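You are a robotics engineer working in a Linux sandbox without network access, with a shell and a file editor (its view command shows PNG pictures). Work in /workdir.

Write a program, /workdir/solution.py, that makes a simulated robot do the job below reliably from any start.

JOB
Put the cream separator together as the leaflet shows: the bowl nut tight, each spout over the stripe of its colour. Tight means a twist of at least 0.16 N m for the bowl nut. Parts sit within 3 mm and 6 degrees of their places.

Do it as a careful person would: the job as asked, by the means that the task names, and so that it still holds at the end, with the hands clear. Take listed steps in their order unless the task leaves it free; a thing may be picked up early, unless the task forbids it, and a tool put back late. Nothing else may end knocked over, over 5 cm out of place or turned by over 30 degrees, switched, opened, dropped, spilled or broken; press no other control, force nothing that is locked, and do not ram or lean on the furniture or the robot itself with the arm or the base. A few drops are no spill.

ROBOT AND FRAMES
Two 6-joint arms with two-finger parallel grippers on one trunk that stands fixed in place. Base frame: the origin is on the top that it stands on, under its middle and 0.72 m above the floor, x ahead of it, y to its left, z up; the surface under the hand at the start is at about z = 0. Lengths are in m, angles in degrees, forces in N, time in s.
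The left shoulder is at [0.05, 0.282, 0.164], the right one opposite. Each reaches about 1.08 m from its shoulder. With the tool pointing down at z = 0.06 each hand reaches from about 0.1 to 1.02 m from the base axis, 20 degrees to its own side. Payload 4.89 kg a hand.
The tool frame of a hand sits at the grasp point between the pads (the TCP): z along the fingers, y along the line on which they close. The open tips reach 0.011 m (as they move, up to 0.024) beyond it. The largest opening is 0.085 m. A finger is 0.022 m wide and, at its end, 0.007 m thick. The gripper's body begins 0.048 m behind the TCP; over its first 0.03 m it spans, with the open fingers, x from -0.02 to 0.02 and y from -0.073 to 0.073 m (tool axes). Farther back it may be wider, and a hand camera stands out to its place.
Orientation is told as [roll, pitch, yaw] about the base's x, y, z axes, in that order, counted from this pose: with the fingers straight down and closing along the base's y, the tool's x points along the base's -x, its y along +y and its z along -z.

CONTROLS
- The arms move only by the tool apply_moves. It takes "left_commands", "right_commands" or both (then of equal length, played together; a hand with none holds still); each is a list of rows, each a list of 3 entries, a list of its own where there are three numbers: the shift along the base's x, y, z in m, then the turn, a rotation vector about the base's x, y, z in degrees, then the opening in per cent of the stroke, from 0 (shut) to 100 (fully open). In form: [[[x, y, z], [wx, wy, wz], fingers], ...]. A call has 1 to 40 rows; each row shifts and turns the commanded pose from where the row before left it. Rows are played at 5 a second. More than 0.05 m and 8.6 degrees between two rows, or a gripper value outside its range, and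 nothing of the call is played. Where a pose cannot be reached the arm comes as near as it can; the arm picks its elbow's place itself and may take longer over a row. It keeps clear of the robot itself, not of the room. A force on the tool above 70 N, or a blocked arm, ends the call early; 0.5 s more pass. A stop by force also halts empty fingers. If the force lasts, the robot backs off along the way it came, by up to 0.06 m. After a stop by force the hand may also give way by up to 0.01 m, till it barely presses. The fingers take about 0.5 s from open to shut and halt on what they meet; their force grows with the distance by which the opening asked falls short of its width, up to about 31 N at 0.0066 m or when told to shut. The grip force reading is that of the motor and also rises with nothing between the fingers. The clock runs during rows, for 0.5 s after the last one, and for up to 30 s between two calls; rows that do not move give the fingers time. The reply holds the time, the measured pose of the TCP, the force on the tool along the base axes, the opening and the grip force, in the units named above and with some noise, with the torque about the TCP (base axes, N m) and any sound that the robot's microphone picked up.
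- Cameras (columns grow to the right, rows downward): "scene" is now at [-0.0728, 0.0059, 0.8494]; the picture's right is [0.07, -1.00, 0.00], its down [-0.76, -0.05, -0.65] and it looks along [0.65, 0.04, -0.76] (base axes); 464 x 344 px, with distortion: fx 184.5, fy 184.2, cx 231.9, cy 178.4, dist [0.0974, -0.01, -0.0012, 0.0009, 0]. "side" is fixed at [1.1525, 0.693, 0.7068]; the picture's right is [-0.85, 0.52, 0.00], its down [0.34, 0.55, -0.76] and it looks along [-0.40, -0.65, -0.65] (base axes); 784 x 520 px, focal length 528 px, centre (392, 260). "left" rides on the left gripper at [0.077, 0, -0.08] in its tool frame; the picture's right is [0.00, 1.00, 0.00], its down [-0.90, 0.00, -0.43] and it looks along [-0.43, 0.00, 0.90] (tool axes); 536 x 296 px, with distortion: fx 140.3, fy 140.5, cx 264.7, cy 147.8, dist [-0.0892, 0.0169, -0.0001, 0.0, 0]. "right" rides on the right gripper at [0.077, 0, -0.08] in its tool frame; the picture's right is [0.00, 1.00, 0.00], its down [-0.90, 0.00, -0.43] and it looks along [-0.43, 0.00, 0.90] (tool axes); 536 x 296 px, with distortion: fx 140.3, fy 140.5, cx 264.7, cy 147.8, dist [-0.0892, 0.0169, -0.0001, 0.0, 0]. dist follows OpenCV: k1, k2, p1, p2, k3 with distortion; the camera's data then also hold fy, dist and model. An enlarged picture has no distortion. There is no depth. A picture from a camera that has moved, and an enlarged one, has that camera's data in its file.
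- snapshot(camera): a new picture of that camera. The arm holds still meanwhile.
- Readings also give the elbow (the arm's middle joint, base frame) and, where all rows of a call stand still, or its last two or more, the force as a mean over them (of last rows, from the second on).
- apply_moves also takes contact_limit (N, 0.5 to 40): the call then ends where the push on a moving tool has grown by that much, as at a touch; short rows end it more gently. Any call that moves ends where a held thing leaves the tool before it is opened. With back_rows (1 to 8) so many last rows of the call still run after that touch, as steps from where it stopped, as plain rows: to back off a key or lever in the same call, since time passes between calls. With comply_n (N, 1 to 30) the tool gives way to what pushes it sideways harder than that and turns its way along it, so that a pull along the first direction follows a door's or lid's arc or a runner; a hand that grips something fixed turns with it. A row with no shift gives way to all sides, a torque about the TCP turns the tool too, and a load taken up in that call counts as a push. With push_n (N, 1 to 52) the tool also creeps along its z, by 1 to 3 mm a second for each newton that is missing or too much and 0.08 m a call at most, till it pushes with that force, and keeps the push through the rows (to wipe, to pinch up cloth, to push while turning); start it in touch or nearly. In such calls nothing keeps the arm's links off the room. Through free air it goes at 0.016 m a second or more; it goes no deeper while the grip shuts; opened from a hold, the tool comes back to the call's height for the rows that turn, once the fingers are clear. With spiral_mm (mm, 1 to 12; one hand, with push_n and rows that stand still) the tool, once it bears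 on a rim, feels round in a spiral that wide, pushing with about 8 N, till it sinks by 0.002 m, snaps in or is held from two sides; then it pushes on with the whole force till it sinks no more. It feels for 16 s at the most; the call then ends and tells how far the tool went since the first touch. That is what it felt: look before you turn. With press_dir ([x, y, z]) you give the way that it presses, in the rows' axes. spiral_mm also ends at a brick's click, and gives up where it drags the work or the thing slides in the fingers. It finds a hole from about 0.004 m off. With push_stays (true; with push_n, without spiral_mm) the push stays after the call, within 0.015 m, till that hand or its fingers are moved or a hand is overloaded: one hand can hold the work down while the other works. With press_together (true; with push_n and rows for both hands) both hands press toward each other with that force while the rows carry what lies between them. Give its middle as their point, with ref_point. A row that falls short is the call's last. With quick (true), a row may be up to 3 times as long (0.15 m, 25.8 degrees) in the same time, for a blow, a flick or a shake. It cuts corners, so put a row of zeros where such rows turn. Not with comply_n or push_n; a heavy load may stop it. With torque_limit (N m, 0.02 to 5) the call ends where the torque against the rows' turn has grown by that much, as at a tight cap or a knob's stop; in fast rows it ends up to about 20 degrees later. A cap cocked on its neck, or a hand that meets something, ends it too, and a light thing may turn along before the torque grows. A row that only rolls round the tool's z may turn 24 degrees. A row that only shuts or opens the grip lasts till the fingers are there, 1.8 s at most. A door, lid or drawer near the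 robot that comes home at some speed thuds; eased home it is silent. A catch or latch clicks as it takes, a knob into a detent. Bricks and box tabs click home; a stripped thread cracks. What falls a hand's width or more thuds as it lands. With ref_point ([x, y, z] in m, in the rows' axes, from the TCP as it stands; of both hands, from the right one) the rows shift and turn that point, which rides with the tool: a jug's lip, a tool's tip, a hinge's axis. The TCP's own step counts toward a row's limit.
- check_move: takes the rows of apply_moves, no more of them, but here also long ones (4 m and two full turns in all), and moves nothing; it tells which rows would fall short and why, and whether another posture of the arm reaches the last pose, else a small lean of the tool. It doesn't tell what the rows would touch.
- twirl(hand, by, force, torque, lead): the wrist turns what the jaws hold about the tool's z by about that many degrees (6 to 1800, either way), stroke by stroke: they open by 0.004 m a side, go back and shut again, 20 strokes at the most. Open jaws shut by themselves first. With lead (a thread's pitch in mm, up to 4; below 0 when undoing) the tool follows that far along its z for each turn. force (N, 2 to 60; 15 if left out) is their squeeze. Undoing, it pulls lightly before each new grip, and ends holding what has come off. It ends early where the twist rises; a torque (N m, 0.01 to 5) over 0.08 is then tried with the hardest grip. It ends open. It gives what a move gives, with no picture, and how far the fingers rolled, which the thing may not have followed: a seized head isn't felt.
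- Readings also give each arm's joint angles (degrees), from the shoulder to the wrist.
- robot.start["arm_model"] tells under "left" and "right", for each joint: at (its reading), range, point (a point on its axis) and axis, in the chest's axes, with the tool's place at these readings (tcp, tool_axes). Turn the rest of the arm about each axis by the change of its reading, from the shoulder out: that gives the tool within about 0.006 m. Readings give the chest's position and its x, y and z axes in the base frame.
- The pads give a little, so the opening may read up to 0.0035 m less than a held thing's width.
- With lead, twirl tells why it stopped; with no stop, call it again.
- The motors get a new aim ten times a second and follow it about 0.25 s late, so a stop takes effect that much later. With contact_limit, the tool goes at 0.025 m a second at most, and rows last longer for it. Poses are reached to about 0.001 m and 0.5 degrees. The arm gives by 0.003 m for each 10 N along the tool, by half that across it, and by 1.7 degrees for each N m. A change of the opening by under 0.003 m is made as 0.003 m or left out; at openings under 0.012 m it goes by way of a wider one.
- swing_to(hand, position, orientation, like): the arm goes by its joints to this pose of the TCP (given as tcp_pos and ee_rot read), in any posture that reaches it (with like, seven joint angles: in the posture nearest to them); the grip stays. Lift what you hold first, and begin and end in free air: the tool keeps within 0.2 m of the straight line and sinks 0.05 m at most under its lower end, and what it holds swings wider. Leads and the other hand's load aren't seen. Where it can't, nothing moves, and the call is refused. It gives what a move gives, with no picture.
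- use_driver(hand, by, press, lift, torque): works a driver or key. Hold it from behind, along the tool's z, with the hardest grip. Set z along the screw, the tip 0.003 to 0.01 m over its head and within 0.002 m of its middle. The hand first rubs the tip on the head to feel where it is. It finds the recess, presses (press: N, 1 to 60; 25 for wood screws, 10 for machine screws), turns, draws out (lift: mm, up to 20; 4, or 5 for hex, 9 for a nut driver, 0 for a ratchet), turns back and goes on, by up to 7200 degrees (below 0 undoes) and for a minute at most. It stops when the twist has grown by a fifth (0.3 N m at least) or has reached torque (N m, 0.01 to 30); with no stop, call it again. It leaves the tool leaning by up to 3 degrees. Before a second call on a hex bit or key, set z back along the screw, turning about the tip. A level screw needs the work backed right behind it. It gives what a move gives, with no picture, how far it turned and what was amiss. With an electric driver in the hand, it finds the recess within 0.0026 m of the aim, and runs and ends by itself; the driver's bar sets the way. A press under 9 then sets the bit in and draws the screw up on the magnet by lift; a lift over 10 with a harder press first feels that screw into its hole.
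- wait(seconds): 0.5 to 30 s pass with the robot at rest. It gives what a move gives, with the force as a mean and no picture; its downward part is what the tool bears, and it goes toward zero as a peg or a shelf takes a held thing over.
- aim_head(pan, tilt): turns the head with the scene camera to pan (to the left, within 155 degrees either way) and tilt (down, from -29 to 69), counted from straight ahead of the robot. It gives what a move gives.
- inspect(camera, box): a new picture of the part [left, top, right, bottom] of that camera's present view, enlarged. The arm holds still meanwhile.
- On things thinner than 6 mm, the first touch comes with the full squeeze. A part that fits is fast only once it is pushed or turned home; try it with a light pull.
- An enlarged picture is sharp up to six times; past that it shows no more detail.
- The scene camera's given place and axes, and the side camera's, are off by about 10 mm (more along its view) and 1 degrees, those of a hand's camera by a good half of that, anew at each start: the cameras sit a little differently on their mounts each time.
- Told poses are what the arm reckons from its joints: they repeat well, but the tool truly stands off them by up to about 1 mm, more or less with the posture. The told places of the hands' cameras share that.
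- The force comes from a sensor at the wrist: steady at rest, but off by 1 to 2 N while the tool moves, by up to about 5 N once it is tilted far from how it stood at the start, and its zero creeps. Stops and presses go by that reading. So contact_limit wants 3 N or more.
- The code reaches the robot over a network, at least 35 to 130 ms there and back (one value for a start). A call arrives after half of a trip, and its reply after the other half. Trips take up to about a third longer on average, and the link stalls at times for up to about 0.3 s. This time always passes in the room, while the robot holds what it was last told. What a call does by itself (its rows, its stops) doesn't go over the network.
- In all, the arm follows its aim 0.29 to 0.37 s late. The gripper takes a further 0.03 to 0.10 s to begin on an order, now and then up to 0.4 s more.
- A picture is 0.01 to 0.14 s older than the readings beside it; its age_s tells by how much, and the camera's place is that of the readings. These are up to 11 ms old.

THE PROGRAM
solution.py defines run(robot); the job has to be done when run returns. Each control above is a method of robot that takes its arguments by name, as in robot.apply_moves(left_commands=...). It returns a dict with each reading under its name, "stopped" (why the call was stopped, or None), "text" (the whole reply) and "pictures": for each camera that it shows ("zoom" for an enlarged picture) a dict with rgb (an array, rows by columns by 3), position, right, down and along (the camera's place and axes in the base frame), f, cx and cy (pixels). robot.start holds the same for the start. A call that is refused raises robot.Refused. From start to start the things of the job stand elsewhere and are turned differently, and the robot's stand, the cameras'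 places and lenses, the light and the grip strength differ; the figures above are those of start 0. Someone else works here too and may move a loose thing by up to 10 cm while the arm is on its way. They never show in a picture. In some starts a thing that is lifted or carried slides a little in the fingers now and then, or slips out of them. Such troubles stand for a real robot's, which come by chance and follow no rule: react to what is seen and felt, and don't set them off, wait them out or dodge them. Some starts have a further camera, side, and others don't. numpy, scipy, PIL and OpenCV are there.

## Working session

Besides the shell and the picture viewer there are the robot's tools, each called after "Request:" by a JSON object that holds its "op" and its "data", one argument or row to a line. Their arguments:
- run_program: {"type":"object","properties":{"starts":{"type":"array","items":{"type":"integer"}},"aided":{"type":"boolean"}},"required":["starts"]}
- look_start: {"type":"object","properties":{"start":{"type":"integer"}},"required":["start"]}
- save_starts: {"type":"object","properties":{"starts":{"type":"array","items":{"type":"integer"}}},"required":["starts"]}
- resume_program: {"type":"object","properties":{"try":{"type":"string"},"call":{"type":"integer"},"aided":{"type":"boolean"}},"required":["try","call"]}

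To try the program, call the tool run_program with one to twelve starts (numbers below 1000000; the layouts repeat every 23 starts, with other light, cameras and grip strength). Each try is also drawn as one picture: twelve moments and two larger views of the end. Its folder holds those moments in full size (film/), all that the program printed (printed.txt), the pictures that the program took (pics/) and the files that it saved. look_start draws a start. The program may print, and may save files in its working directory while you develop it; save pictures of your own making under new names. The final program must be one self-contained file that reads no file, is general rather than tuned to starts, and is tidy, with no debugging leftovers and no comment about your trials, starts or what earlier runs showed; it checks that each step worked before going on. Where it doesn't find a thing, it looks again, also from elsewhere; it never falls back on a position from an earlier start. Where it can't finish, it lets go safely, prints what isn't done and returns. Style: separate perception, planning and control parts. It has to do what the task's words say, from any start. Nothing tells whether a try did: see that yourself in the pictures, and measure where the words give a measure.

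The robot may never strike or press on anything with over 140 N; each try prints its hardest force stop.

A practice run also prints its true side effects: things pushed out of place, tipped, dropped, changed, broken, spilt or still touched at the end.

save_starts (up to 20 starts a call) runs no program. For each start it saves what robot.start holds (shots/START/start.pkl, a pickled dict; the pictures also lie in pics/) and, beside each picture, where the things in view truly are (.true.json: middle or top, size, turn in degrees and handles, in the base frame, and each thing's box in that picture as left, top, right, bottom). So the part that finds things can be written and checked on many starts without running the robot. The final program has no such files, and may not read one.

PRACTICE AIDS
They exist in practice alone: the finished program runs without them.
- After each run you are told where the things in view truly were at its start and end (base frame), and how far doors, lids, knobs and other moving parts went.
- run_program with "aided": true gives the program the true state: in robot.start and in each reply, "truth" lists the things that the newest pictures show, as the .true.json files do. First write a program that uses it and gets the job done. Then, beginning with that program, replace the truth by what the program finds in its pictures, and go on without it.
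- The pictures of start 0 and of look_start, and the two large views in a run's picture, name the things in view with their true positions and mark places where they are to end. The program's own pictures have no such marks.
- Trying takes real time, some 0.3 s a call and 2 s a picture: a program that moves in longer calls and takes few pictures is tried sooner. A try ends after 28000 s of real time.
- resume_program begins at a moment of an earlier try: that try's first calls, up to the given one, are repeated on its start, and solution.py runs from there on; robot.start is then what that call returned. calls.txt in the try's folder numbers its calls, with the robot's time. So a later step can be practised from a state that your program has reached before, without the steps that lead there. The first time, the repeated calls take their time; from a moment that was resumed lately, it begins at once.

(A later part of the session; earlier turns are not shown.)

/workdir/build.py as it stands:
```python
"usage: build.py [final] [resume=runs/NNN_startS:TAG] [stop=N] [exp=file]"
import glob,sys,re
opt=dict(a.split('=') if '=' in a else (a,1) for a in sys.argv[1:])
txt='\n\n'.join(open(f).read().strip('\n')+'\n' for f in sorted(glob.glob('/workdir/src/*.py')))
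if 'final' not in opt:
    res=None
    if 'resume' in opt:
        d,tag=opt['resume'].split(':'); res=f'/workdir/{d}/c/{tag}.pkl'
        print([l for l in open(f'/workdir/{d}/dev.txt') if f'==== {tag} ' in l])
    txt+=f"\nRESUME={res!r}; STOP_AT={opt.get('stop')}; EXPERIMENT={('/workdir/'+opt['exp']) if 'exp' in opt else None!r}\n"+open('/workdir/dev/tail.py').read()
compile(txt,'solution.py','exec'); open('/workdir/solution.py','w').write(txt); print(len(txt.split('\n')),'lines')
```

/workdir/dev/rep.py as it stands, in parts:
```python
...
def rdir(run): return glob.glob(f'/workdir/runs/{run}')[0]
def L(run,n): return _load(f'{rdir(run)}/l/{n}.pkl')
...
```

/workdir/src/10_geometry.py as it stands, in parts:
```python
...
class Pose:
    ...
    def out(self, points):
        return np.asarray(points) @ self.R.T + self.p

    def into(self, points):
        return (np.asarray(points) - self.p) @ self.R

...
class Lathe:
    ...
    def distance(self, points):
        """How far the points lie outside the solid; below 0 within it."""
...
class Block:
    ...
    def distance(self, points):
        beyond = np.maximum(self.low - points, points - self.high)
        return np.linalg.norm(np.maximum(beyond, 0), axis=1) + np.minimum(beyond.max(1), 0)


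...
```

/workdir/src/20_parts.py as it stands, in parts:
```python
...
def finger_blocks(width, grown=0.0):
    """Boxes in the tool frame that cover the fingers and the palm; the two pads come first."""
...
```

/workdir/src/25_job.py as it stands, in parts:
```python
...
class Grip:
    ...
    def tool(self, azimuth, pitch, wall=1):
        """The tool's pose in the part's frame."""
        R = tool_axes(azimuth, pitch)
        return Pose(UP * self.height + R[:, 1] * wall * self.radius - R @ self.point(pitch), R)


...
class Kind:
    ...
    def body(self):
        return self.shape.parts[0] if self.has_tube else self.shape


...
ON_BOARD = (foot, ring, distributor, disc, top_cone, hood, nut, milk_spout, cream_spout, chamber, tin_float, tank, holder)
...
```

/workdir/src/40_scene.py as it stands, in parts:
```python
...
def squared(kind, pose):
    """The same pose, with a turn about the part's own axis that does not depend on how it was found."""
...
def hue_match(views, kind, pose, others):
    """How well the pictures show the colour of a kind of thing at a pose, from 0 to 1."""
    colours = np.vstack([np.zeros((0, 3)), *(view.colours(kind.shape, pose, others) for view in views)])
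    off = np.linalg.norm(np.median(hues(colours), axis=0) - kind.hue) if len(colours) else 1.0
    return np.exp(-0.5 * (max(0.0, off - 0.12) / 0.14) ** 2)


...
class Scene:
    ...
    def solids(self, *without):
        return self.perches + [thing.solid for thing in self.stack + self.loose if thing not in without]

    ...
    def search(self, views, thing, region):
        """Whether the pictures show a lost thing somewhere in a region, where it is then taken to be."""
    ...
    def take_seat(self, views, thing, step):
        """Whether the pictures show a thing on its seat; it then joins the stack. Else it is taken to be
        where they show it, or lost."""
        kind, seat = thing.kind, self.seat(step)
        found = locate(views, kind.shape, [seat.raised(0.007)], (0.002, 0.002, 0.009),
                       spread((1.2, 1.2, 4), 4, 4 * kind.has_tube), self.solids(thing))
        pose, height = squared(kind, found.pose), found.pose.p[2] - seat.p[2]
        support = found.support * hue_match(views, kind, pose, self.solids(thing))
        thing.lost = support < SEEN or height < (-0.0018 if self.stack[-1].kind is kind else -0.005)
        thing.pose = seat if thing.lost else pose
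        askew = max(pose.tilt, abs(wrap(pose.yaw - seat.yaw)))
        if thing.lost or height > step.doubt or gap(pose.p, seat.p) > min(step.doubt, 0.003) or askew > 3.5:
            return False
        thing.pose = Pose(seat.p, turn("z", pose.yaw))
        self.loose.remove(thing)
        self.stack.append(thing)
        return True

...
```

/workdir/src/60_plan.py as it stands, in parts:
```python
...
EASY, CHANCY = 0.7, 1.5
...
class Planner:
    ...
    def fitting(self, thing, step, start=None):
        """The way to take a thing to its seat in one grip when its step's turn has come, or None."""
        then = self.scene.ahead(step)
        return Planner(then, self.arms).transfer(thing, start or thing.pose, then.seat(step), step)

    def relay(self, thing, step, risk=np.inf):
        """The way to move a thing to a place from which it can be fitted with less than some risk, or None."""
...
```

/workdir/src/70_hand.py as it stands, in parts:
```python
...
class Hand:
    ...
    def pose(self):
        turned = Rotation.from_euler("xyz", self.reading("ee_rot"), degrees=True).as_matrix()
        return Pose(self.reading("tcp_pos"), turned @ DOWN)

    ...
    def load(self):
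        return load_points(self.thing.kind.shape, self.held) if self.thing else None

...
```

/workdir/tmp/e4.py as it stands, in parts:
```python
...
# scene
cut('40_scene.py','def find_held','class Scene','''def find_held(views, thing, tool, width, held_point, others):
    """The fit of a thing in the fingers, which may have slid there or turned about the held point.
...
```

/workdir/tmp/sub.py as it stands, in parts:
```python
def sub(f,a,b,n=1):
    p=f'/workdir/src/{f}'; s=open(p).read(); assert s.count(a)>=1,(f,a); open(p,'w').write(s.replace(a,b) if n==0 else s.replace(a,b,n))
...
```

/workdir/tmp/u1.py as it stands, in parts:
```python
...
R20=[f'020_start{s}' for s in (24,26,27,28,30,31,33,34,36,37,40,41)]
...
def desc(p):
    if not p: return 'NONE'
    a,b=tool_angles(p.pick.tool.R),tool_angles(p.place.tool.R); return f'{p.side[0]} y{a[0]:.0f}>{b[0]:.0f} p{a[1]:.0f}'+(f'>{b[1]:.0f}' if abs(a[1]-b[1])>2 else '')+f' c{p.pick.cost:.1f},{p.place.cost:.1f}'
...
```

```bash
cd /workdir && cat src/80_fitter.py src/90_job.py dev/tail.py
```

```text
# --------------------------------------------------------------------------- control: fitting the parts

NUDGES = [np.zeros(3)] + [level(degrees) * far for far, first in ((0.0012, 0), (0.0024, 30))
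                          for degrees in np.array([0, 180, 120, 300, 240, 60]) + first]
OVER_MOUTH = 0.006
SNUG, TIGHT, WELL_TIGHT = 0.07, 0.2, 0.31


class Fitter:
    """Picks parts up, sets them in their places and tightens the nut."""

    def __init__(self, crew, scout, scene):
        self.crew, self.scout, self.scene, self.planner = crew, scout, scene, crew.planner
        self.snug = False

    def bring(self, side, goal, opening):
        if not self.crew.bring(side, goal, opening):
            raise Trouble(f"the {side} hand has no free way")
        return self.crew.hands[side]

    @staticmethod
    def lower(hand, tool):
        """Brings a hand over a pose and down to it; returns whether it touched something."""
        over = Pose((*tool.p[:2], max(tool.p[2], hand.pose.p[2])), tool.R)
        return hand.feel(over, tool) if hand.pose.apart(over) > 0.001 else hand.feel(tool)

    def grasp(self, hand, tool, grip):
        """Lowers the open hand to a pose and shuts it on what should be there."""
        if hand.pose.apart(tool) > 0.0008 and self.lower(hand, tool) and hand.pose.p[2] > tool.p[2] + 0.002:
            raise Trouble("the fingers met something on their way")
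        hand.fingers(grip.squeeze)
        if not hand.grips(grip):
            width = hand.width
            hand.fingers(grip.opening)
            raise Trouble(f"the fingers shut to {width / MM:.0f} mm, not to {grip.width / MM:.0f} mm")

    def pick(self, thing, way):
        hand, planned = self.bring(way.side, way.pick.hover, way.grip.opening), thing.pose
        self.scout.check(hand, thing)
        self.scout.check_round(hand, thing)
        if planned.apart(thing.pose) > 0.004 and not self.planner.stop(way.side, thing, way.grip, thing.pose, way.hold):
            raise Trouble("it stands otherwise than it seemed to")
        hover, tool = hand.pose.p[2], thing.pose * way.hold
        over = tool.raised(max(0.02, thing.points[:, 2].max() - tool.out(way.point)[2] + way.grip.depth + 0.008))
        if hover > over.p[2] + 0.02:
            if self.lower(hand, over):
                raise Trouble("the hand met something on its way")
            self.scout.check(hand, thing)
        try:
            self.grasp(hand, thing.pose * way.hold, way.grip)
        except Trouble:
            thing.misses.append(Pose(hand.pose.out(way.point), hand.pose.R))
            raise
        hand.thing, hand.held, hand.way = thing, way.hold.inverse(), way
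        hand.rise(hover - hand.pose.p[2])
        return hand

    def sight_stack(self, hand, step, views=()):
        mouth = self.scene.seat(step).raised(step.mouth - step.seat).p
        views = [*views, *hand.pictures(drum(mouth - UP * 0.03, 0.03 if step.onto is foot else 0.05, 0.03))]
        self.scene.sight_stack(views, mouth, [thing.solid for thing in self.scene.loose])

    def sight_load(self, hand):
        """Sets right by a picture how the thing sits in the fingers, and returns that picture."""
        views = hand.pictures(hand.thing.points)
        found = find_held(views, hand.thing, hand.pose, hand.width, hand.way.point, self.scene.solids(hand.thing))
        if found.support > SEEN and found.count > ENOUGH_EDGE:
            hand.held, hand.thing.pose = hand.pose.inverse() * found.pose, found.pose
        return views

    def aim(self, hand, way):
        """The tool's pose that has the held thing on its seat, and how far over that it has to let go."""
        goal, R = self.scene.seat(way.step), way.place.tool.R
        axis = (R @ hand.held.R)[:, 2]
        share = max(0.0, 1 - way.grip.slack / max(angle(axis, goal.axis), 0.001))
        R = between(axis, axis + share * (goal.axis - axis)) @ R
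        if hand.thing.kind.has_tube:
            R = turn("z", wrap(goal.yaw - Pose(R=R @ hand.held.R).yaw)) @ R
        tool = Pose(goal.p - R @ hand.held.p, R)
        room = self.planner.room(hand.side, hand.thing)
        for drop in np.arange(way.place.drop, 1.5 * way.grip.drop + 1e-6, 0.002):
            if room.clearance(tool.raised(drop), way.grip.opening, None, CLOSE) > -0.002:
                return tool, drop
        raise Trouble("it has slid too far in the fingers")

    def line_up(self, hand, way, height):
        """Brings the held thing to a height over its seat, till the pictures show it there."""
        for look in range(4):
            views = self.sight_load(hand)
            if look and not way.step.blind:
                self.sight_stack(hand, way.step, views)
            tool, drop = self.aim(hand, way)
            tool = tool.raised(max(height, drop + 0.002))
            if look and hand.pose.apart(tool) < 0.0025:
                return
            if self.lower(hand, tool):
                hand.rise(0.01)

    def carry(self, hand, way):
        if not self.crew.travel(hand, way.place.hover):
            raise Trouble("there is no free way to carry it")

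    @staticmethod
    def release(hand, way, pose):
        thing, hand.thing = hand.thing, None
        hand.fingers(way.grip.opening)
        thing.pose = squared(thing.kind, pose)
        hand.rise(max(0.02, hand.haven.p[2] - hand.pose.p[2]))

    def insert(self, hand, way):
        """Carries the held thing to its seat, feels it in and lets go."""
        self.carry(hand, way)
        height = OVER_MOUTH + way.step.mouth - way.step.seat
        for nudge in NUDGES:
            self.line_up(hand, way, height)
            tool, drop = self.aim(hand, way)
            touched = self.lower(hand, tool.shifted(nudge).raised(drop or -0.004))
            if not touched or hand.pose.p[2] < tool.p[2] + drop + 0.003:
                break
            hand.rise(tool.p[2] + height - hand.pose.p[2] + 0.001)
        else:
            raise Trouble("it does not go into its place")
        if way.step.screw:
            hand.roll(-way.step.screw, THREAD_LEAD, torque_limit=SNUG)
        self.release(hand, way, self.scene.seat(way.step))

    def set_down(self, hand, way):
        """Carries the held thing to a place of rest, sets it down by touch and looks how it lies."""
        thing, hand.held = hand.thing, way.hold.inverse()
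        self.carry(hand, way)
        self.lower(hand, way.place.tool.raised(0 if way.place.drop else -0.002))
        self.release(hand, way, way.goal)
        self.scout.check(hand, thing)

    def move(self, thing, way):
        """Takes a thing the way that is planned for it, and makes sure that it gets there."""
        if way.step and way.step.blind:
            self.sight_stack(self.bring(way.side, way.place.tool.raised(0.04), way.grip.opening), way.step)
        hand = self.pick(thing, way)
        if not way.step:
            self.set_down(hand, way)
            return
        self.insert(hand, way)
        if not self.scout.is_seated(thing, way.step, hand):
            raise Trouble("it does not sit right")

    def let_go(self):
        """Frees both hands; what one of them carries is set down on the board."""
        for hand in self.crew.hands.values():
            if hand.thing:
                way = self.planner.refuge(hand.thing, hand.way, hand.haven)
                if not way:
                    raise Trouble("there is no place to set it down")
                self.set_down(hand, way)
            elif hand.opening < hand.width - 0.002:
                hand.fingers(min(STROKE, hand.width + 0.015))

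    @staticmethod
    def wind_back(hand, end):
        """Lets go of the nut and rolls back to the end of the wrist's range."""
        hand.fingers(nut.grips[0].width + 0.009)
        hand.roll(end - hand.arm.posture(hand.pose)[1], step=23)

    @staticmethod
    def draw_tight(hand, rest):
        """Turns a snug nut on by small steps, till it is well tight or the fingers slide on it. Returns the
        torque that two readings bear out."""
        twists = [0.0, 0.0]
        while len(twists) < 26 and twists[-2] < WELL_TIGHT and sum(twist > TIGHT for twist in twists) < 5:
            hand.roll(-10, THREAD_LEAD)
            twists = sorted([*twists, hand.twist - rest])
        return twists[-2]

    def screw(self, hand, place):
        """Turns the nut down stroke by stroke, and on till it is tight. Returns the torque that it reached."""
        end = hand.arm.roll_range - 10
        for _ in range(16):
            self.wind_back(hand, end)
            rest = hand.twist
            self.grasp(hand, Pose(place, hand.pose.R), nut.grips[0])
            twist = self.draw_tight(hand, (rest + hand.twist) / 2) if self.snug else 0.0
            if twist > TIGHT:
                return twist
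            self.snug = twist > SNUG or hand.roll(-end - hand.arm.posture(hand.pose)[1], THREAD_LEAD, torque_limit=SNUG)
            place = (*place[:2], hand.pose.p[2])
        raise Trouble("the nut turns without getting tight")

    def tighten(self):
        """One hand holds the bowl by its hood while the other turns the nut tight."""
        hood_thing, nut_thing = self.scene.stack[-2:]
        plan = self.planner.tightening(nut_thing, hood_thing)
        if not plan:
            raise Trouble("there is no room to hold the bowl")
        side, hold, turning = plan
        holder = self.bring(side, hold.hover, STROKE)
        self.grasp(holder, hold.tool, HOOD_HOLD)
        turner = self.crew.hands[OTHER[side]]
        if not self.crew.travel(turner, turning.hover, nut.grips[0].opening):
            raise Trouble("there is no free way to the nut")
        twist = self.screw(turner, turning.tool.p)
        nut_thing.pose = nut_thing.pose.raised(turner.pose.p[2] - turning.tool.p[2])
        turner.fingers(nut.grips[0].opening)
        turner.rise(0.04)
        self.crew.park(turner.side)
        holder.fingers(STROKE)
        holder.go(hold.hover, step=0.02)
        if twist < TIGHT:
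            raise Trouble(f"the nut reached only {twist:.2f} N m")
# --------------------------------------------------------------------------- the job

ATTEMPTS = 9


class Job:
    """Works through the leaflet's steps, and tries anew whatever goes wrong."""

    def __init__(self, robot):
        self.scene = Scene()
        self.crew = Crew(robot, self.scene)
        self.scout = Scout(self.crew, self.scene)
        self.fitter = Fitter(self.crew, self.scout, self.scene)
        self.tight = False

    def insist(self, task, action):
        """Repeats an action till it says that the task is done."""
        for _ in range(ATTEMPTS):
            try:
                self.fitter.let_go()
                if action():
                    return
            except Trouble as trouble:
                print(f"{task}: {trouble}")
        raise Trouble(f"{task} failed again and again")

    def fetch_ahead(self, step):
        """Moves a later part to a better place, if the growing stack is about to put it out of easy reach."""
        planner = self.crew.planner
        for later in STEPS[STEPS.index(step) + 1:] if self.tight else ():
            thing = self.scene.part(later)
            if thing and not thing.lost:
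                direct = planner.fitting(thing, later)
                risk = direct.risk if direct else np.inf
                way = risk > CHANCY and planner.relay(thing, later, risk - EASY)
                if way:
                    self.fitter.move(thing, way)

    def fit(self, step):
        """Fits a step's part, or else moves it or a neighbour so that it can be taken up for that."""
        if self.scout.recover(step):
            return True
        self.fetch_ahead(step)
        thing, planner = self.scene.part(step), self.crew.planner
        if not thing or thing.lost:
            raise Trouble("it is not in sight")
        awkward = len(thing.misses_here) > 1 and planner.relay(thing, step)
        way = awkward or planner.fitting(thing, step) or planner.relay(thing, step)
        move = (thing, way) if way else planner.clearing(thing, step)
        if not move:
            thing.lost = True
            thing.misses.append(Pose(thing.middle))
            raise Trouble("no hand can take it from where it is")
        self.fitter.move(*move)
        return move[1].step

    def tighten(self):
        self.fitter.tighten()
        self.tight = True
        return True

    def assemble(self):
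        if not self.scene.stack:
            self.scout.take_stock()
        while len(self.scene.stack) <= len(STEPS):
            step = STEPS[len(self.scene.stack) - 1]
            if self.scene.stack[-1].kind is nut and not self.tight:
                self.insist("tightening the nut", self.tighten)
            else:
                self.insist(f"fitting the {step.kind.name}", lambda: self.fit(step))

    def withdraw(self):
        try:
            self.fitter.let_go()
            for side in OTHER:
                self.crew.park(side)
        except Trouble as trouble:
            print(f"withdrawing the hands: {trouble}")

    def report(self):
        undone = [f"the {step.kind.name} is not fitted" for step in STEPS[max(len(self.scene.stack) - 1, 0):]]
        undone += ["the nut is not tight"] * (not self.tight)
        print(f"Not done: {'; '.join(dict.fromkeys(undone))}." if undone else "The separator is together.")


def run(robot):
    job = Job(robot)
    try:
        job.assemble()
    except Trouble as trouble:
        print(f"Giving up: {trouble}")
    job.withdraw()
    job.report()


# ======== DEV TAIL (not part of the final program)
import sys, types, pickle, time, io, traceback
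_mod = types.ModuleType('sol'); sys.modules['sol'] = _mod
for _k, _v in list(globals().items()):
    if isinstance(_v, type) and _v.__module__ == __name__: _v.__module__ = 'sol'; setattr(_mod, _k, _v)
_G = globals()
_NAMED = {id(v): k for k, v in _G.items() if isinstance(v, (Kind, Shape))}
_NAMED.update({id(s): ('step', i) for i, s in enumerate(STEPS)})
class _P(pickle.Pickler):
    def persistent_id(s, o):
        if isinstance(o, View): return ('view', o.n, o.told.inverse() * o.camera)
        return _NAMED.get(id(o))
class _U(pickle.Unpickler):
    views = {}
    def persistent_load(s, k):
        if isinstance(k, str): return _G[k]
        if k[0] == 'step': return STEPS[k[1]]
        pic, tool, w = pickle.load(open(f'{s.dir}/v/{k[1]}.pkl', 'rb')); v = View(pic, k[2], tool, w); v.n = k[1]; return v
def _dump(o, path): _P(open(path, 'wb')).dump(o)
def _load(path):
    u = _U(open(path, 'rb')); u.dir = path.rsplit('/', 2)[0]; return u.load()
class _D: calls = 0; t = 0.0; truth = {}; nv = 0; nl = 0; log = None; job = None
def _log(*a):
    if _D.log: print(f'{_D.calls:4d} {_D.t:6.1f}', *a, file=_D.log, flush=True)
def _mm(v): return '(' + ','.join(f'{x * 1000:.1f}' for x in v) + ')'
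def _name(shape): return _NAMED.get(id(shape), 'STACK')
_TRUE = dict(FOOT='bowl foot', RING='rubber ring', DISTRIBUTOR='brass distributor', DISC='cone disc', TOP_CONE='green top cone', HOOD='bowl hood', NUT='bowl nut',
             CHAMBER='float chamber', FLOAT='tin float', TANK='milk tank', STOPPER='tap stopper', MILK_SPOUT='blue milk spout', CREAM_SPOUT='yellow cream spout')
def _vs_truth(shape, pose):
    mid = pose.out(shape.middle); ts = [t for t in _D.truth if t['name'] == _TRUE.get(_name(shape))]
    if not ts: return ''
    t = min(ts, key=lambda t: np.linalg.norm(mid - t['centre']))
    return f" | true{_mm(np.array(t['centre']) - mid)} tilt {t['tilt']}" + (f" yaw {t['yaw']}" if 'SPOUT' in _name(shape) else '')
class _Robot:
    def __init__(s, robot, start): s.r = robot; s.start = start; s.Refused = robot.Refused
    def __getattr__(s, name):
        def f(**k):
            r = getattr(s.r, name)(**k); _D.calls += 1; _D.t = r.get('time', _D.t)
            if r.get('truth') and name == 'inspect': _D.truth = r['truth']
            odd = [l[:160] for l in r['text'].split('\n') if not l.startswith(('left_', 'right_', 'time', 'chest', 'head', 'left joints', 'right joints', 'stops so', 'hardest'))]
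            if name == 'apply_moves':
                side = [x for x in k if x.endswith('commands')][0].split('_')[0]; rows = k[side + '_commands']
                R = Rotation.from_euler('xyz', r[side + '_ee_rot'], degrees=True).as_matrix() @ DOWN
                _log(f"    {side[0]} {len(rows)}{'c' * ('contact_limit' in k)}{'t' * ('torque_limit' in k)} {_mm(r[side + '_tcp_pos'])} {np.round(tool_angles(R), 1)} w{r[side + '_gripper_width'] * 1000:.1f} F{r[side + '_contact_force']} Mz{r[side + '_moment'][2]}",
                     'STOP' if r['stopped'] else '', *[l for l in odd if 'asked' not in l])
                if 'leant' in r['text']: print('LEANT', _D.calls, [l for l in odd if 'leant' in l])
            return r
        return f
def _patch():
    import os
    os.makedirs('v', exist_ok=True); os.makedirs('l', exist_ok=True); os.makedirs('c', exist_ok=True); _D.log = open('dev.txt', 'w')
    init = View.__init__
    def vinit(s, picture, mount=None, tool=None, width=0.085):
        init(s, picture, mount, tool, width); _D.nv += 1; s.n = _D.nv
        if tool is not None: pickle.dump((dict(picture), tool, width), open(f'v/{s.n}.pkl', 'wb'))
    View.__init__ = vinit
    loc = _G['locate']
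    def locate(views, shape, poses, *a, **k):
        f = loc(views, shape, poses, *a, **k); who = sys._getframe(1).f_code.co_name
        if who == 'fit_lying_stopper': who = 'confirm' if sys._getframe(2).f_code.co_name == 'confirm' and a[0][0] == .003 else 'calibrate'
        if who != 'calibrate':
            _D.nl += 1; _dump((who, views, shape, poses, a, k, f), f'l/{_D.nl}.pkl'); ref = poses[len(poses) // 2]
            if who == 'take_seat': ref = ref.raised(-.007)
            _log(f"  L{_D.nl} {who} {_name(shape)} s{f.support:.2f} n{f.count} d{_mm(f.pose.p - ref.p)} a{angle(f.pose.axis, ref.axis):.1f} tilt{f.pose.tilt:.1f}"
                 + (f' yaw{f.pose.yaw:.1f}' if 'SPOUT' in _name(shape) else '') + _vs_truth(shape, f.pose))
        return f
    _G['locate'] = locate
    def wrap_(cls, name, show):
        old = getattr(cls, name)
        def new(s, *a, **k):
            t = time.process_time(); r = old(s, *a, **k); txt = show(s, r, *a)
            if txt: _log(name, txt, f'[{time.process_time() - t:.1f}s]')
            return r
        setattr(cls, name, new)
    def way(s, w, thing, *a):
        return f"{thing.kind.name} " + (f"{w.side} {np.round(tool_angles(w.pick.tool.R))}>{np.round(tool_angles(w.place.tool.R))} from {_mm(w.start.p)} drop {w.place.drop:.3f} c{w.pick.cost:.1f},{w.place.cost:.1f}" if w else 'NONE')
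    for n in ('fitting', 'relay', 'refuge'): wrap_(Planner, n, way)
    wrap_(Planner, 'clearing', lambda s, r, *a: way(s, r[1], r[0]) if r else 'NONE')
    _dt = Fitter.draw_tight; Fitter.draw_tight = staticmethod(lambda h, rest: (lambda r: (_log('twist', f'{r:.3f}'), r)[1])(_dt(h, rest)))
    wrap_(Scout, 'calibrate', lambda s, r, h: f"{h.side} {len(r)} views {_mm(h.mount.p)} base {_mm(s.scene.stack[0].pose.p)}")
    wrap_(Scene, 'confirm', lambda s, r, v, th, *a: r is not True and f'{th.kind.name} {r}')
    def search(s, r, v, th, region):
        _D.nl += 1; _dump(('search', v, s, th, region), f'l/{_D.nl}.pkl'); return f'L{_D.nl} {th.kind.name} {r} {_mm(th.pose.p)} tilt {th.pose.tilt:.0f}' + _vs_truth(th.kind.shape, th.pose)
    wrap_(Scene, 'search', search)
    wrap_(Scout, 'take_stock', lambda s, r: f"stripes {list(s.scene.stripes.values())} missing {[k.name for k in (*ON_BOARD, stopper) if s.scene.lacks(k)]} furniture "
          + ' '.join(_mm(p.p - s.scene.stack[0].pose.p) for p in list(s.scene.furniture.values())[:2]) + ' stopper ' + ' '.join(_mm(t.middle) + f'{t.pose.tilt:.0f}' for t in s.scene.loose if t.kind is stopper))
    ins = Job.insist
    def insist(s, task, action):
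        n = len(s.scene.stack) - 1; tag = f"{n}{'t' if task.startswith('tight') else ''}"
        _dump(dict(scene=vars(s.scene), tight=s.tight, calls=_D.calls, hands={k: (h.mount, h.opening, h.lens, h.told_camera) for k, h in s.crew.hands.items()}), f'c/{tag}.pkl')
        _log(f'==== {tag} {task}')
        if STOP_AT is not None and n >= STOP_AT: raise Trouble('dev stop')
        return ins(s, task, action)
    Job.insist = insist
    tinit = Trouble.__init__
    def trouble(s, text): tinit(s, text); _log('!!!!', text)
    Trouble.__init__ = trouble
def run(robot):
    _patch(); start = robot.start
    if RESUME:
        ck = _load(RESUME); start = {**pickle.load(open(RESUME.rsplit('/', 2)[0] + '/c/start.pkl', 'rb')), **{k: v for k, v in robot.start.items() if k != 'pictures'}}; _D.calls = ck['calls']
    pickle.dump(dict(start), open('c/start.pkl', 'wb'))
    job = _D.job = Job(_Robot(robot, start))
    if RESUME:
        vars(job.scene).update(ck['scene']); job.tight = ck['tight']
        for k, h in job.crew.hands.items(): h.mount, h.opening, h.lens, h.told_camera = ck['hands'][k]
    try:
        if EXPERIMENT: exec(open(EXPERIMENT).read(), _G); experiment(job); return
        job.assemble()
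    except Trouble as trouble: print(f"Giving up: {trouble}")
    except Exception: traceback.print_exc(file=sys.stdout)
    job.withdraw(); job.report(); print(f'dev: {_D.calls} calls, {_D.t:.0f} s, cpu {time.process_time():.0f}')
```

```bash
cd /workdir && python3 build.py && cat tmp/u1.py tmp/u4.py dev/rep.py dev/sum.py tmp/sub.py; ls runs | tail -50 | tr '\n' ' '
```

```text
2210 lines
exec(open('/workdir/dev/rep.py').read())
def views_of(run):
    sc,pl,ck=CK(run,0); out=[]
    for n in range(3,19):
        pic,tool,w=pickle.load(open(f'{rdir(run)}/v/{n}.pkl','rb'))
        if abs(tool_angles(tool.R)[0])<3 and tool.p[2]>.29:
            side='left' if tool.p[1]>0 else 'right'; v=View(pic,ck['hands'][side][0],tool,w); v.n=n; out.append(v)
    return sc,pl,out
R20=[f'020_start{s}' for s in (24,26,27,28,30,31,33,34,36,37,40,41)]
def upgrade(sc,vs):
    sc.furniture={k:v for k,v in sc.furniture.items() if k in (LEAFLET_ROOM,DASHER_BLADES)}; sc.mark_board(vs)
def desc(p):
    if not p: return 'NONE'
    a,b=tool_angles(p.pick.tool.R),tool_angles(p.place.tool.R); return f'{p.side[0]} y{a[0]:.0f}>{b[0]:.0f} p{a[1]:.0f}'+(f'>{b[1]:.0f}' if abs(a[1]-b[1])>2 else '')+f' c{p.pick.cost:.1f},{p.place.cost:.1f}'
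def truth0(r):
    return pickle.load(open(f'{rdir(r)}/c/start.pkl','rb')).get('truth')
exec(open('/workdir/tmp/u1.py').read())
import os
def fresh(r):
    p=f'/workdir/tmp/fresh/{r}.pkl'; os.makedirs('/workdir/tmp/fresh',exist_ok=True)
    sc,pl,vs=views_of(r)
    if os.path.exists(p): vars(sc).update(_U(open(p,'rb')).load()); return sc,pl
    sc.loose=[t for t in sc.loose if t.kind is not stopper]; upgrade(sc,vs)
    sc.add_loose(vs,[stopper],Block(sc.board.p + PLANK.low - [0.09, 0, 0], sc.board.p + PLANK.high))
    sc.furniture[DASHER_BLADES]=Pose(sc.stack[0].pose.p*[1,1,0]+[-.515,-.17,0])
    _dump(vars(sc),p); return sc,pl
def play(sc,pl,upto=99,quiet=('disc',)):
    out=[]; tight=False
    while len(sc.stack)<=min(len(STEPS),upto):
        st=STEPS[len(sc.stack)-1]; t=time.time(); txt=''
        for later in STEPS[STEPS.index(st)+1:] if tight else ():
            x=sc.part(later)
            if not pl.fitting(x,later):
                w=pl.relay(x,later); txt+=f'[EARLY {x.kind.name} {desc(w)}] '
                if w: x.pose=squared(x.kind,w.goal)
        th=sc.part(st); p=pl.fitting(th,st)
        if not p:
            w=pl.relay(th,st); mv=(th,w) if w else pl.clearing(th,st)
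            if mv: txt+=f'[MOVE {mv[0].kind.name} {desc(mv[1])} to {np.round(mv[1].goal.p-sc.stack[0].pose.p,2)}] '; mv[0].pose=squared(mv[0].kind,mv[1].goal); p=pl.fitting(th,st)
        if txt or not p or st.kind.name.split()[-1] not in quiet: out.append(f'{st.kind.name.split()[-1]} {txt}{desc(p)} {time.time()-t:.0f}s')
        sc.loose.remove(th); th.pose=sc.seat(st); sc.stack.append(th)
        if st.screw:
            t=time.time(); b=pl.tightening(th,sc.stack[-2]); out.append(f'TIGHT {b and (b[0],np.round(tool_angles(b[1].tool.R)))} {time.time()-t:.0f}s'); th.pose=th.pose.raised(-NUT_RUN); tight=True
    return out
if sys.argv[0].endswith('u4.py'):
  for r in R20[int(sys.argv[1])::2]:
    sc,pl=fresh(r); print(r,np.round(sc.stack[0].pose.p[:2],2),' | '.join(play(sc,pl,quiet=('disc','foot','distributor','cone','nut','chamber','spout','tank'))),flush=True)
"offline replay helpers: L(run,n) loads a logged locate call; show(run,[n...]) draws them to tmp/a.png"
exec(open('/workdir/dev/off.py').read())
RESUME=STOP_AT=EXPERIMENT=None
exec(open('/workdir/dev/tail.py').read())
def rdir(run): return glob.glob(f'/workdir/runs/{run}')[0]
def L(run,n): return _load(f'{rdir(run)}/l/{n}.pkl')
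def CK(run,tag):
    ck=_load(f'{rdir(run)}/c/{tag}.pkl'); sc=Scene(); vars(sc).update(ck['scene']); st=pickle.load(open(f'{rdir(run)}/c/start.pkl','rb'))
    return sc,Planner(sc,{h:Arm(st['arm_model'][h],A(st['chest position'])) for h in OTHER}),ck
def grid(ims,cols,out='/workdir/tmp/a.png'):
    ims=[cv2.resize(i,ims[0].shape[1::-1]) for i in ims]; ims+=[ims[0]*0]*(-len(ims)%cols)
    cv2.imwrite(out,np.vstack([np.hstack(ims[i:i+cols]) for i in range(0,len(ims),cols)]))
def show(items,cols=3,sc=1,last=False):
    ims=[]
    for run,n in items:
        r=L(run,n)
        if r[0]=='search': ims+=[draw(v,[r[3].solid],f'{n} search',sc) for v in r[1][:3]]; continue
        who,views,shape,poses,a,k,f=r
        for v in (views[-1:] if last else views):
            im=lab(cv2.resize(v.rgb.astype(np.uint8),None,fx=sc,fy=sc,interpolation=cv2.INTER_CUBIC),f'{n} {who} {_name(shape)} {f.support:.2f}',.75)
            P,T=v.edges(shape,f.pose,v.pixel_size(f.pose.p)*9,a[2] if len(a)>2 else ())
            for u in (v.project(P)+.5)*sc-.5: cv2.circle(im,(int(u[0]*16),int(u[1]*16)),12,(0,255,0),-1,cv2.LINE_AA,4)
            ims.append(im)
    grid(ims,cols)
if __name__=='__main__' and sys.argv[0].endswith('rep.py'): show([(sys.argv[1],int(n)) for n in sys.argv[2:]])
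def blame(room,tool,near=.03):
    links,roll,spare=room.arm.posture(tool); o=[]
    for k,l in enumerate(links):
        c,r=link_balls([l])
        for sh,p in room.solids:
            d=(sh.distance(p.into(c))-r).min()
            if d<near: o.append(f'{k}:{_name(sh)}:{d*1000:.0f}')
    e=links[0][1]-links[0][0]
    return f'bearing {room.arm.bearing(tool):.1f} elev {np.degrees(np.arctan2(e[2],e@level(room.arm.bearing(tool)))):.1f} spare {spare:.3f}',o
"per-step digest of dev.txt: sum.py RUN [steps regex]"
import sys,re,glob
for d in sorted(glob.glob(f'/workdir/runs/{sys.argv[1]}')):
    print('##',d.split('/')[-1]); L=open(d+'/dev.txt').read().split('\n'); idx=[i for i,l in enumerate(L) if '====' in l]+[len(L)]
    for a,b in zip(idx,idx[1:]):
        S=[l for l in L[a:b] if l]; name=S[0].split('====')[1].replace('fitting the ','').strip()
        if len(sys.argv)>2 and not re.search(sys.argv[2],name): continue
        o=[f"{name[:14]:14s} {float(S[-1].split()[1])-float(S[0].split()[1]):3.0f}s"]
        f=[l for l in S if ' fitting ' in l and '====' not in l and '!!!!' not in l and 'NONE' not in l]
        if f: m=re.search(r'(left|right) \[(.*?)\]>\[(.*?)\].*drop (\S+)',f[-1]); o.append(f"{m[1][0]} {'/'.join(x.rstrip('.') for x in m[2].split()[:2])}>{m[3].split()[0].rstrip('.')}")
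        for l in S:
            m=re.search(r'L(\d+) (find_held|take_seat|sight_stack) \S+ s(\S+) n(\d+) d(\S+) a(\S+) tilt(\S+)( yaw\S+)?( \| true(\S+) tilt (\S+))?',l)
            if m:
                if m[2]=='sight_stack': o.append(f"S{m[3][1:]}{m[5]}")
                elif m[2]=='find_held': o.append(f"H{m[3][1:]}{m[5]}a{m[6]}")
                else: o.append(f"=L{m[1]} {m[3][1:]}{m[5]}t{m[7]}{m[8] or ''}"+(f" T{m[10]}t{m[11]}" if m[9] else ''))
            elif '!!!!' in l: o.append('!'+l.split('!!!!')[1][:25])
            elif 'leant' in l: o.append('LEANT')
            elif 'twist' in l: o.append(l.split()[3])
            elif re.search(r'\dc .*STOP',l): o.append('^')
            elif ' relay ' in l: o.append('RELAY')
        print(' '.join(o))
def sub(f,a,b,n=1):
    p=f'/workdir/src/{f}'; s=open(p).read(); assert s.count(a)>=1,(f,a); open(p,'w').write(s.replace(a,b) if n==0 else s.replace(a,b,n))
def cut(f,a,b,new):
    p=f'/workdir/src/{f}'; s=open(p).read(); i=s.index(a); j=s.index(b,i) if b else len(s); open(p,'w').write(s[:i]+new+s[j:])
011_start0 012_start0 013_start1 013_start12 013_start4 013_start7 014_start4 015_start11 015_start13 015_start14 015_start17 015_start18 015_start2 015_start5 015_start8 015_start9 016_start17 016_start4 017_start0 017_start2 018_start0 018_start2 018_start9 019_start0 019_start9 020_start24 020_start26 020_start27 020_start28 020_start30 020_start31 020_start33 020_start34 020_start36 020_start37 020_start40 020_start41 021_start41 022_start41 023_start35 023_start38 023_start39 023_start42 023_start51 023_start53 023_start56 023_start57 023_start60 023_start63 023_start64 
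```

```bash
cd /workdir && python3 - <<'E'
s=open('tmp/u4.py').read()
s=s.replace("""            if not pl.fitting(x,later):
                w=pl.relay(x,later); txt+=f'[EARLY {x.kind.name} {desc(w)}] '
""","""            d=pl.fitting(x,later); risk=d.risk if d else np.inf
            if risk>CHANCY:
                w=pl.relay(x,later,risk-EASY); txt+=f'[EARLY r{risk:.1f} {x.kind.name} {desc(w)}] '
""")
s=s.replace("""{desc(p)} {time.time()-t:.0f}s')
        sc.loose""","""{desc(p)} r{p.risk if p else 99:.1f} {time.time()-t:.0f}s')
        sc.loose""")
s=s.replace("for r in R20[int(sys.argv[1])::2]:","for r in R20[int(sys.argv[1])::int(sys.argv[2])]:")
open('tmp/u4.py','w').write(s)
E
(OMP_NUM_THREADS=1 python3 tmp/u4.py 0 1 > tmp/u4_0.txt 2>&1 &) 
cat > tmp/v1.py <<'E'
exec(open('/workdir/tmp/u1.py').read())
import re,collections
KIND={k.shape:k for k in (*ON_BOARD,stopper)}
res=collections.defaultdict(list)
for s in (60,63,64,51,38,42,39,56,57,53):
    run=f'023_start{s}'
    for l in open(rdir(run)+'/dev.txt'):
        m=re.search(r'L(\d+) (take_seat|find_held) (\S+) s(\S+)',l)
        if not m: continue
        if m[3]=='DISC' and int(m[1])%3: continue
        who,views,shape,poses,a,k,f=L(run,int(m[1])); kind=KIND[shape]
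        if who=='take_seat':
            h=hue_match(views,kind,squared(kind,f.pose),a[2]); res['seat',kind.name].append(f'{f.support:.2f}*{h:.2f}')
        elif views:
            v=views[0]; skin=v.tool.into(f.pose.out(kind.body.skin))
            d=[pad.distance(skin).min()*1000 for pad in finger_blocks(v.width)[:2]]
            res['held',kind.name].append(max(d,key=abs))
for k,v in sorted(res.items()):
    print(k,' '.join(v) if k[0]=='seat' else np.round(np.percentile(v,[0,10,50,90,100]),1))
E
OMP_NUM_THREADS=1 python3 tmp/v1.py
```

```text
('held', 'blue spout') [-1.8 -1.5 -0.7 -0.4  0.7]
('held', 'bowl foot') [-1.2 -1.1 -0.8 -0.5 -0.3]
('held', 'bowl hood') [-1.7 -1.2 -0.6 -0.2 -0.1]
('held', 'bowl nut') [-0.5 -0.4  0.7  1.2  1.5]
('held', 'cone disc') [-2.3 -1.5  0.3  0.8  1. ]
('held', 'distributor') [-1.4 -1.4 -1.   0.4  0.7]
('held', 'float') [-1.1 -0.9 -0.5  0.4  0.8]
('held', 'float chamber') [-1.3 -0.8 -0.4  0.2  1.2]
('held', 'green top cone') [-1.8 -1.3  0.6  0.9  1. ]
('held', 'milk tank') [-1.4 -1.2 -0.7  0.7  0.9]
('held', 'rubber ring') [-3.7 -2.4 -0.2 39.7 42.6]
('held', 'stopper') [-1.7 -1.  -0.5  1.1  4.5]
('held', 'yellow spout') [-1.2 -1.  -0.5  0.1  0.6]
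('seat', 'blue spout') 0.71*1.00 0.73*1.00 0.68*1.00 0.72*1.00 0.78*1.00 0.76*0.87 0.76*1.00 0.79*1.00
('seat', 'bowl foot') 0.65*1.00 0.62*1.00 0.58*1.00 0.62*1.00 0.64*1.00 0.58*0.97 0.71*1.00 0.64*1.00 0.63*1.00 0.64*1.00
('seat', 'bowl hood') 0.76*1.00 0.75*1.00 0.72*1.00 0.77*1.00 0.69*1.00 0.74*0.98 0.81*1.00 0.74*1.00 0.75*1.00
('seat', 'bowl nut') 0.83*1.00 0.75*1.00 0.74*1.00 0.70*1.00 0.70*0.74 0.70*0.40 0.80*1.00 0.76*1.00 0.70*1.00
('seat', 'cone disc') 0.79*1.00 0.84*1.00 0.87*1.00 0.81*1.00 0.61*1.00 0.74*1.00 0.64*1.00 0.71*1.00 0.59*1.00 0.70*1.00 0.79*1.00 0.82*1.00 0.67*1.00 0.80*1.00 0.75*1.00 0.74*1.00 0.59*0.95 0.77*0.98 0.75*0.98 0.66*0.97 0.79*1.00 0.80*1.00 0.66*1.00 0.77*1.00 0.76*1.00 0.92*1.00 0.66*1.00 0.81*1.00 0.80*1.00
('seat', 'distributor') 0.74*1.00 0.69*1.00 0.67*1.00 0.74*1.00 0.69*1.00 0.69*0.99 0.75*1.00 0.75*1.00 0.67*1.00
('seat', 'float') 0.80*1.00 0.79*1.00 0.76*1.00 0.78*1.00 0.76*1.00 0.72*0.97 0.79*1.00 0.72*1.00 0.34*1.00 0.65*1.00 0.80*1.00
('seat', 'float chamber') 0.68*1.00 0.72*1.00 0.65*1.00 0.72*1.00 0.63*1.00 0.67*0.93 0.70*1.00 0.71*1.00 0.71*1.00 0.70*1.00 0.70*1.00
('seat', 'green top cone') 0.76*1.00 0.75*1.00 0.72*1.00 0.75*1.00 0.75*1.00 0.74*0.90 0.77*1.00 0.65*1.00 0.71*1.00
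('seat', 'milk tank') 0.75*1.00 0.79*1.00 0.76*1.00 0.67*1.00 0.69*1.00 0.69*0.99 0.75*1.00 0.62*1.00
('seat', 'rubber ring') 0.87*1.00 0.91*1.00 0.91*1.00 0.78*1.00 0.89*1.00 0.93*0.84 0.92*1.00 0.93*1.00 0.76*1.00
('seat', 'stopper') 0.82*1.00 0.70*0.94 0.68*0.93 0.74*1.00 0.57*1.00 0.56*0.99 0.65*0.59 0.62*1.00 0.54*1.00
('seat', 'yellow spout') 0.56*1.00 0.58*0.87 0.65*1.00 0.69*1.00 0.58*0.64 0.57*0.50 0.27*0.00 0.24*0.00 0.74*0.95 0.62*1.00
```

```bash
cd /workdir && python3 - <<'E'
exec(open('tmp/sub.py').read())
sub('40_scene.py',"support = found.support * hue_match(views, kind, pose, self.solids(thing))","support = found.support * hue_match(views, kind, pose, self.solids(thing)) ** 0.5")
E
sleep 420; cat tmp/u4_0.txt
```

```text
020_start24 [ 0.77 -0.21] ring r y-90>-90 p-48 c0.5,1.7 r0.5 1s | hood r y0>0 p-0 c0.0,0.0 r0.0 1s | TIGHT ('left', array([-30.,  75.,  -0.])) 0s | spout [EARLY rinf yellow spout l y48>-30 p30 c0.0,1.6] [EARLY rinf float r y-15>-30 p20 c0.0,1.9] [EARLY rinf stopper r y56>-90 p5>-5 c0.2,0.0] r y60>-30 p-10 c0.0,0.4 r0.0 42s | float r y0>0 p0 c0.0,0.0 r0.0 3s | stopper r y88>66 p-30>55 c0.0,0.0 r0.1 2s
020_start26 [ 0.72 -0.06] ring r y78>102 p-48 c0.4,1.7 r0.4 2s | hood r y15>15 p0 c0.0,0.0 r0.0 1s | TIGHT ('left', array([-30.,  75.,  -0.])) 0s | spout [EARLY rinf stopper l y-39>-90 p6 c0.0,0.0] r y75>-15 p-10 c0.0,0.4 r0.0 16s | float l y-45>-45 p20 c0.0,0.0 r0.0 2s | stopper r y-90>-45 p-40>45 c0.0,0.0 r0.0 1s
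020_start27 [ 0.72 -0.11] ring r y75>105 p-48 c0.8,1.7 r0.8 1s | hood r y0>0 p0 c0.0,0.0 r0.0 1s | TIGHT ('left', array([-42.,  75.,   0.])) 0s | float l y-45>-45 p28 c0.0,0.0 r0.0 2s | stopper r y141>75 p-30>55 c0.0,0.0 r0.1 1s
020_start28 [ 0.72 -0.06] ring r y75>105 p-48 c0.8,1.7 r0.8 1s | hood r y0>0 p0 c0.0,0.0 r0.0 1s | TIGHT ('left', array([-18.,  75.,  -0.])) 0s | float r y60>60 p28 c0.0,0.0 r0.0 2s | stopper l y40>30 p-30>45 c0.0,0.0 r0.0 1s
020_start30 [ 0.72 -0.06] ring [MOVE bowl hood r y0>0 p0 c0.0,0.0 to [-0.09 -0.12  0.  ]] r y90>90 p-48 c0.0,1.7 r0.1 10s | hood r y15>15 p-0 c0.0,0.0 r0.0 1s | TIGHT ('left', array([-42.,  75.,   0.])) 0s | spout [EARLY rinf stopper l y37>-90 p6 c0.9,0.0] r y75>-15 p-10 c0.0,0.4 r0.0 15s | float l y-45>-45 p20 c0.0,0.0 r0.0 2s | stopper r y-90>-45 p-40>45 c0.0,0.0 r0.0 1s
```

```bash
cd /workdir && grep -l "slipped out" runs/0[12]*/dev.txt; for d in $(grep -l "slipped out" runs/0[12]*/dev.txt); do echo "## $d"; grep -B5 -A1 "slipped out" $d | cut -c1-190; done; grep -h "left the tool" runs/*/dev.txt | wc -l
```

```text
runs/018_start0/dev.txt
runs/020_start27/dev.txt
runs/023_start39/dev.txt
runs/023_start56/dev.txt
## runs/018_start0/dev.txt
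 116  240.5     r 17c (822.0,-124.3,99.1) [15.  -0.3  0.3] w45.2 F[0.0, -0.1, 0.2] Mz-0.01 
 117  240.5   L41 confirm DISTRIBUTOR s0.80 n393 d(-0.4,0.0,0.3) a0.0 tilt0.0 | true(0.1,-0.2,0.8) tilt 0
 118  243.2     r 9c (822.1,-125.5,59.4) [15.   0.1 -0.3] w45.2 F[-0.2, -0.3, 0.8] Mz-0.01 
 119  244.3     r 1 (822.0,-125.4,59.7) [15.   0.1 -0.2] w22.1 F[-0.8, 0.1, 0.4] Mz-0.01 
 120  245.8     r 7 (822.1,-125.5,141.8) [15.   0.2 -0.3] w10.4 F[-0.6, -0.1, -0.1] Mz-0.03 STOP stopped in row 5 (right hand): the held thing left the tool; the commanded pose is now the me
 120  245.8 !!!! it slipped out of the fingers
 121  247.3     r 4 (822.2,-125.5,189.6) [15.   0.2 -0.3] w10.4 F[0.1, -0.6, -0.1] Mz-0.03 
## runs/020_start27/dev.txt
 472  827.5     l 21c (571.5,50.1,62.9) [-34.8  30.    0.1] w40.6 F[-0.3, 1.9, -0.3] Mz-0.1 
 473  827.5   L175 confirm STOPPER s0.68 n194 d(-0.8,0.2,0.5) a0.6 tilt84.4 | true(0.6,0.1,1.4) tilt 84
 474  829.9     l 8c (570.6,49.9,39.1) [-35.2  29.6  -0.2] w40.6 F[0.8, 1.9, -0.1] Mz-0.14 
 475  831.0     l 1 (570.6,49.9,39.2) [-35.3  29.3   0.3] w21.8 F[1.0, 1.8, 0.4] Mz-0.12 
 476  832.5     l 7 (570.5,50.5,118.0) [-35.3  29.4   0.3] w10.5 F[0.8, 1.2, 0.6] Mz-0.11 STOP stopped in row 5 (left hand): the held thing left the tool; the commanded pose is now the measu
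 476  832.5 !!!! it slipped out of the fingers
 477  833.8     l 3 (570.4,50.6,150.3) [-35.3  29.3   0.3] w10.5 F[0.0, 1.6, 0.4] Mz-0.09 
## runs/023_start39/dev.txt
 409  798.7   L157 confirm CREAM_SPOUT s0.71 n528 d(0.1,0.2,-0.6) a0.0 tilt0.0 yaw120.6
 410  801.2     l 8c (917.3,126.3,57.0) [-44.   20.1   0.2] w16.5 F[-0.2, -0.8, 2.9] Mz-0.01 
 411  802.4     l 1 (917.2,126.2,57.0) [-44.   20.1   0.2] w4.9 F[-0.6, -0.9, 3.2] Mz-0.01 
 412  804.6     l 7 (916.8,126.1,169.2) [-44.   20.1   0.2] w4.9 F[-0.7, -1.0, 1.6] Mz0.0 
 413  807.7     l 14 (726.4,-214.5,278.2) [-74.9  19.9   0.1] w0.0 F[-0.2, -1.3, 2.6] Mz-0.03 STOP stopped in row 11 (left hand): the held thing left the tool; the commanded pose is now the 
 413  807.7 !!!! it slipped out of the fingers
 414  811.5     l 15 (449.5,320.1,428.8) [ 0.1  0.  -0.1] w0.0 F[0.5, 0.2, 0.1] Mz-0.05 
## runs/023_start56/dev.txt
 259  484.6   L123 confirm DISC s0.78 n275 d(0.1,-0.2,0.2) a0.0 tilt0.0 | true(-0.2,-0.2,0.8) tilt 0
 260  487.1     r 9c (832.7,-478.0,34.5) [-59.9  29.8   0.1] w69.6 F[-1.5, -1.6, 1.8] Mz0.13 
 261  488.2     r 1 (832.4,-478.8,34.4) [-59.9  29.8   0.1] w57.9 F[-2.0, -1.2, 2.2] Mz0.15 
 262  490.2     r 7 (832.8,-478.3,141.2) [-59.9  29.8   0.1] w57.9 F[-1.6, -1.0, 0.9] Mz0.08 
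 263  493.0     r 14 (720.8,-114.5,237.0) [-59.9  30.3   0.3] w45.6 F[-1.3, -1.5, 1.7] Mz0.11 STOP stopped in row 10 (right hand): the held thing left the tool; the commanded pose is now the
 263  493.0 !!!! it slipped out of the fingers
 263  493.0 fitting cone disc right [135. -50.  -0.]>[105. -50.   0.] from (921.3,-483.4,22.7) drop 0.010 c2.0,0.2 [3.6s]
4
```

```bash
cd /workdir && ls shots/12 shots/12/pics runs/023_start35 runs/023_start35/film 2>/dev/null | head -50; cat tmp/u4_0.txt | tail -n +6
```

```text
runs/023_start35:
c
calls.txt
dev.txt
film
film.png
l
pics
printed.txt
solution.py
v

runs/023_start35/film:
00_0s.png
01_12s.png
02_31s.png
03_43s.png
04_64s.png
05_79s.png
06_127s.png
07_143s.png
08_175s.png
09_199s.png
10_239s.png
11_265s.png

shots/12:
pics
start.pkl

shots/12/pics:
000_left.json
000_left.png
000_left.true.json
000_right.json
000_right.png
000_right.true.json
000_scene.json
000_scene.png
000_scene.true.json
000_side.json
000_side.png
000_side.true.json
```

```bash
cd /workdir && python3 - <<'E'
import cv2,numpy as np,json
a=cv2.imread('shots/12/pics/000_side.png'); b=cv2.imread('shots/12/pics/000_scene.png'); c=cv2.imread('shots/12/pics/000_right.png')
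b=cv2.resize(b,None,fx=520/344,fy=520/344,interpolation=cv2.INTER_CUBIC); c=cv2.resize(c,None,fx=2.5,fy=2.5,interpolation=cv2.INTER_CUBIC)
top=np.hstack([a,b]); W=top.shape[1]; c=np.pad(c,((0,0),(0,W-c.shape[1]),(0,0)))
cv2.imwrite('tmp/a.png',np.vstack([top,c]))
for t in json.load(open('shots/12/pics/000_right.true.json')): print({k:v for k,v in t.items() if k!='box'})
E
tail -n +6 tmp/u4_0.txt
```

```text
020_start31 [ 0.72 -0.06] ring r y75>105 p-48 c0.8,1.7 r0.8 1s | hood r y0>0 p0 c0.0,0.0 r0.0 1s | TIGHT ('left', array([-24.,  75.,   0.])) 0s | spout [EARLY rinf stopper l y94>-90 p5 c1.2,0.0] r y75>-15 p-10 c0.0,0.4 r0.0 16s | float l y-45>-45 p20 c0.0,0.0 r0.0 2s | stopper r y-90>-45 p-40>45 c0.0,0.0 r0.0 1sTraceback (most recent call last):
  File "<stdin>", line 6, in <module>
AttributeError: 'str' object has no attribute 'items'
```

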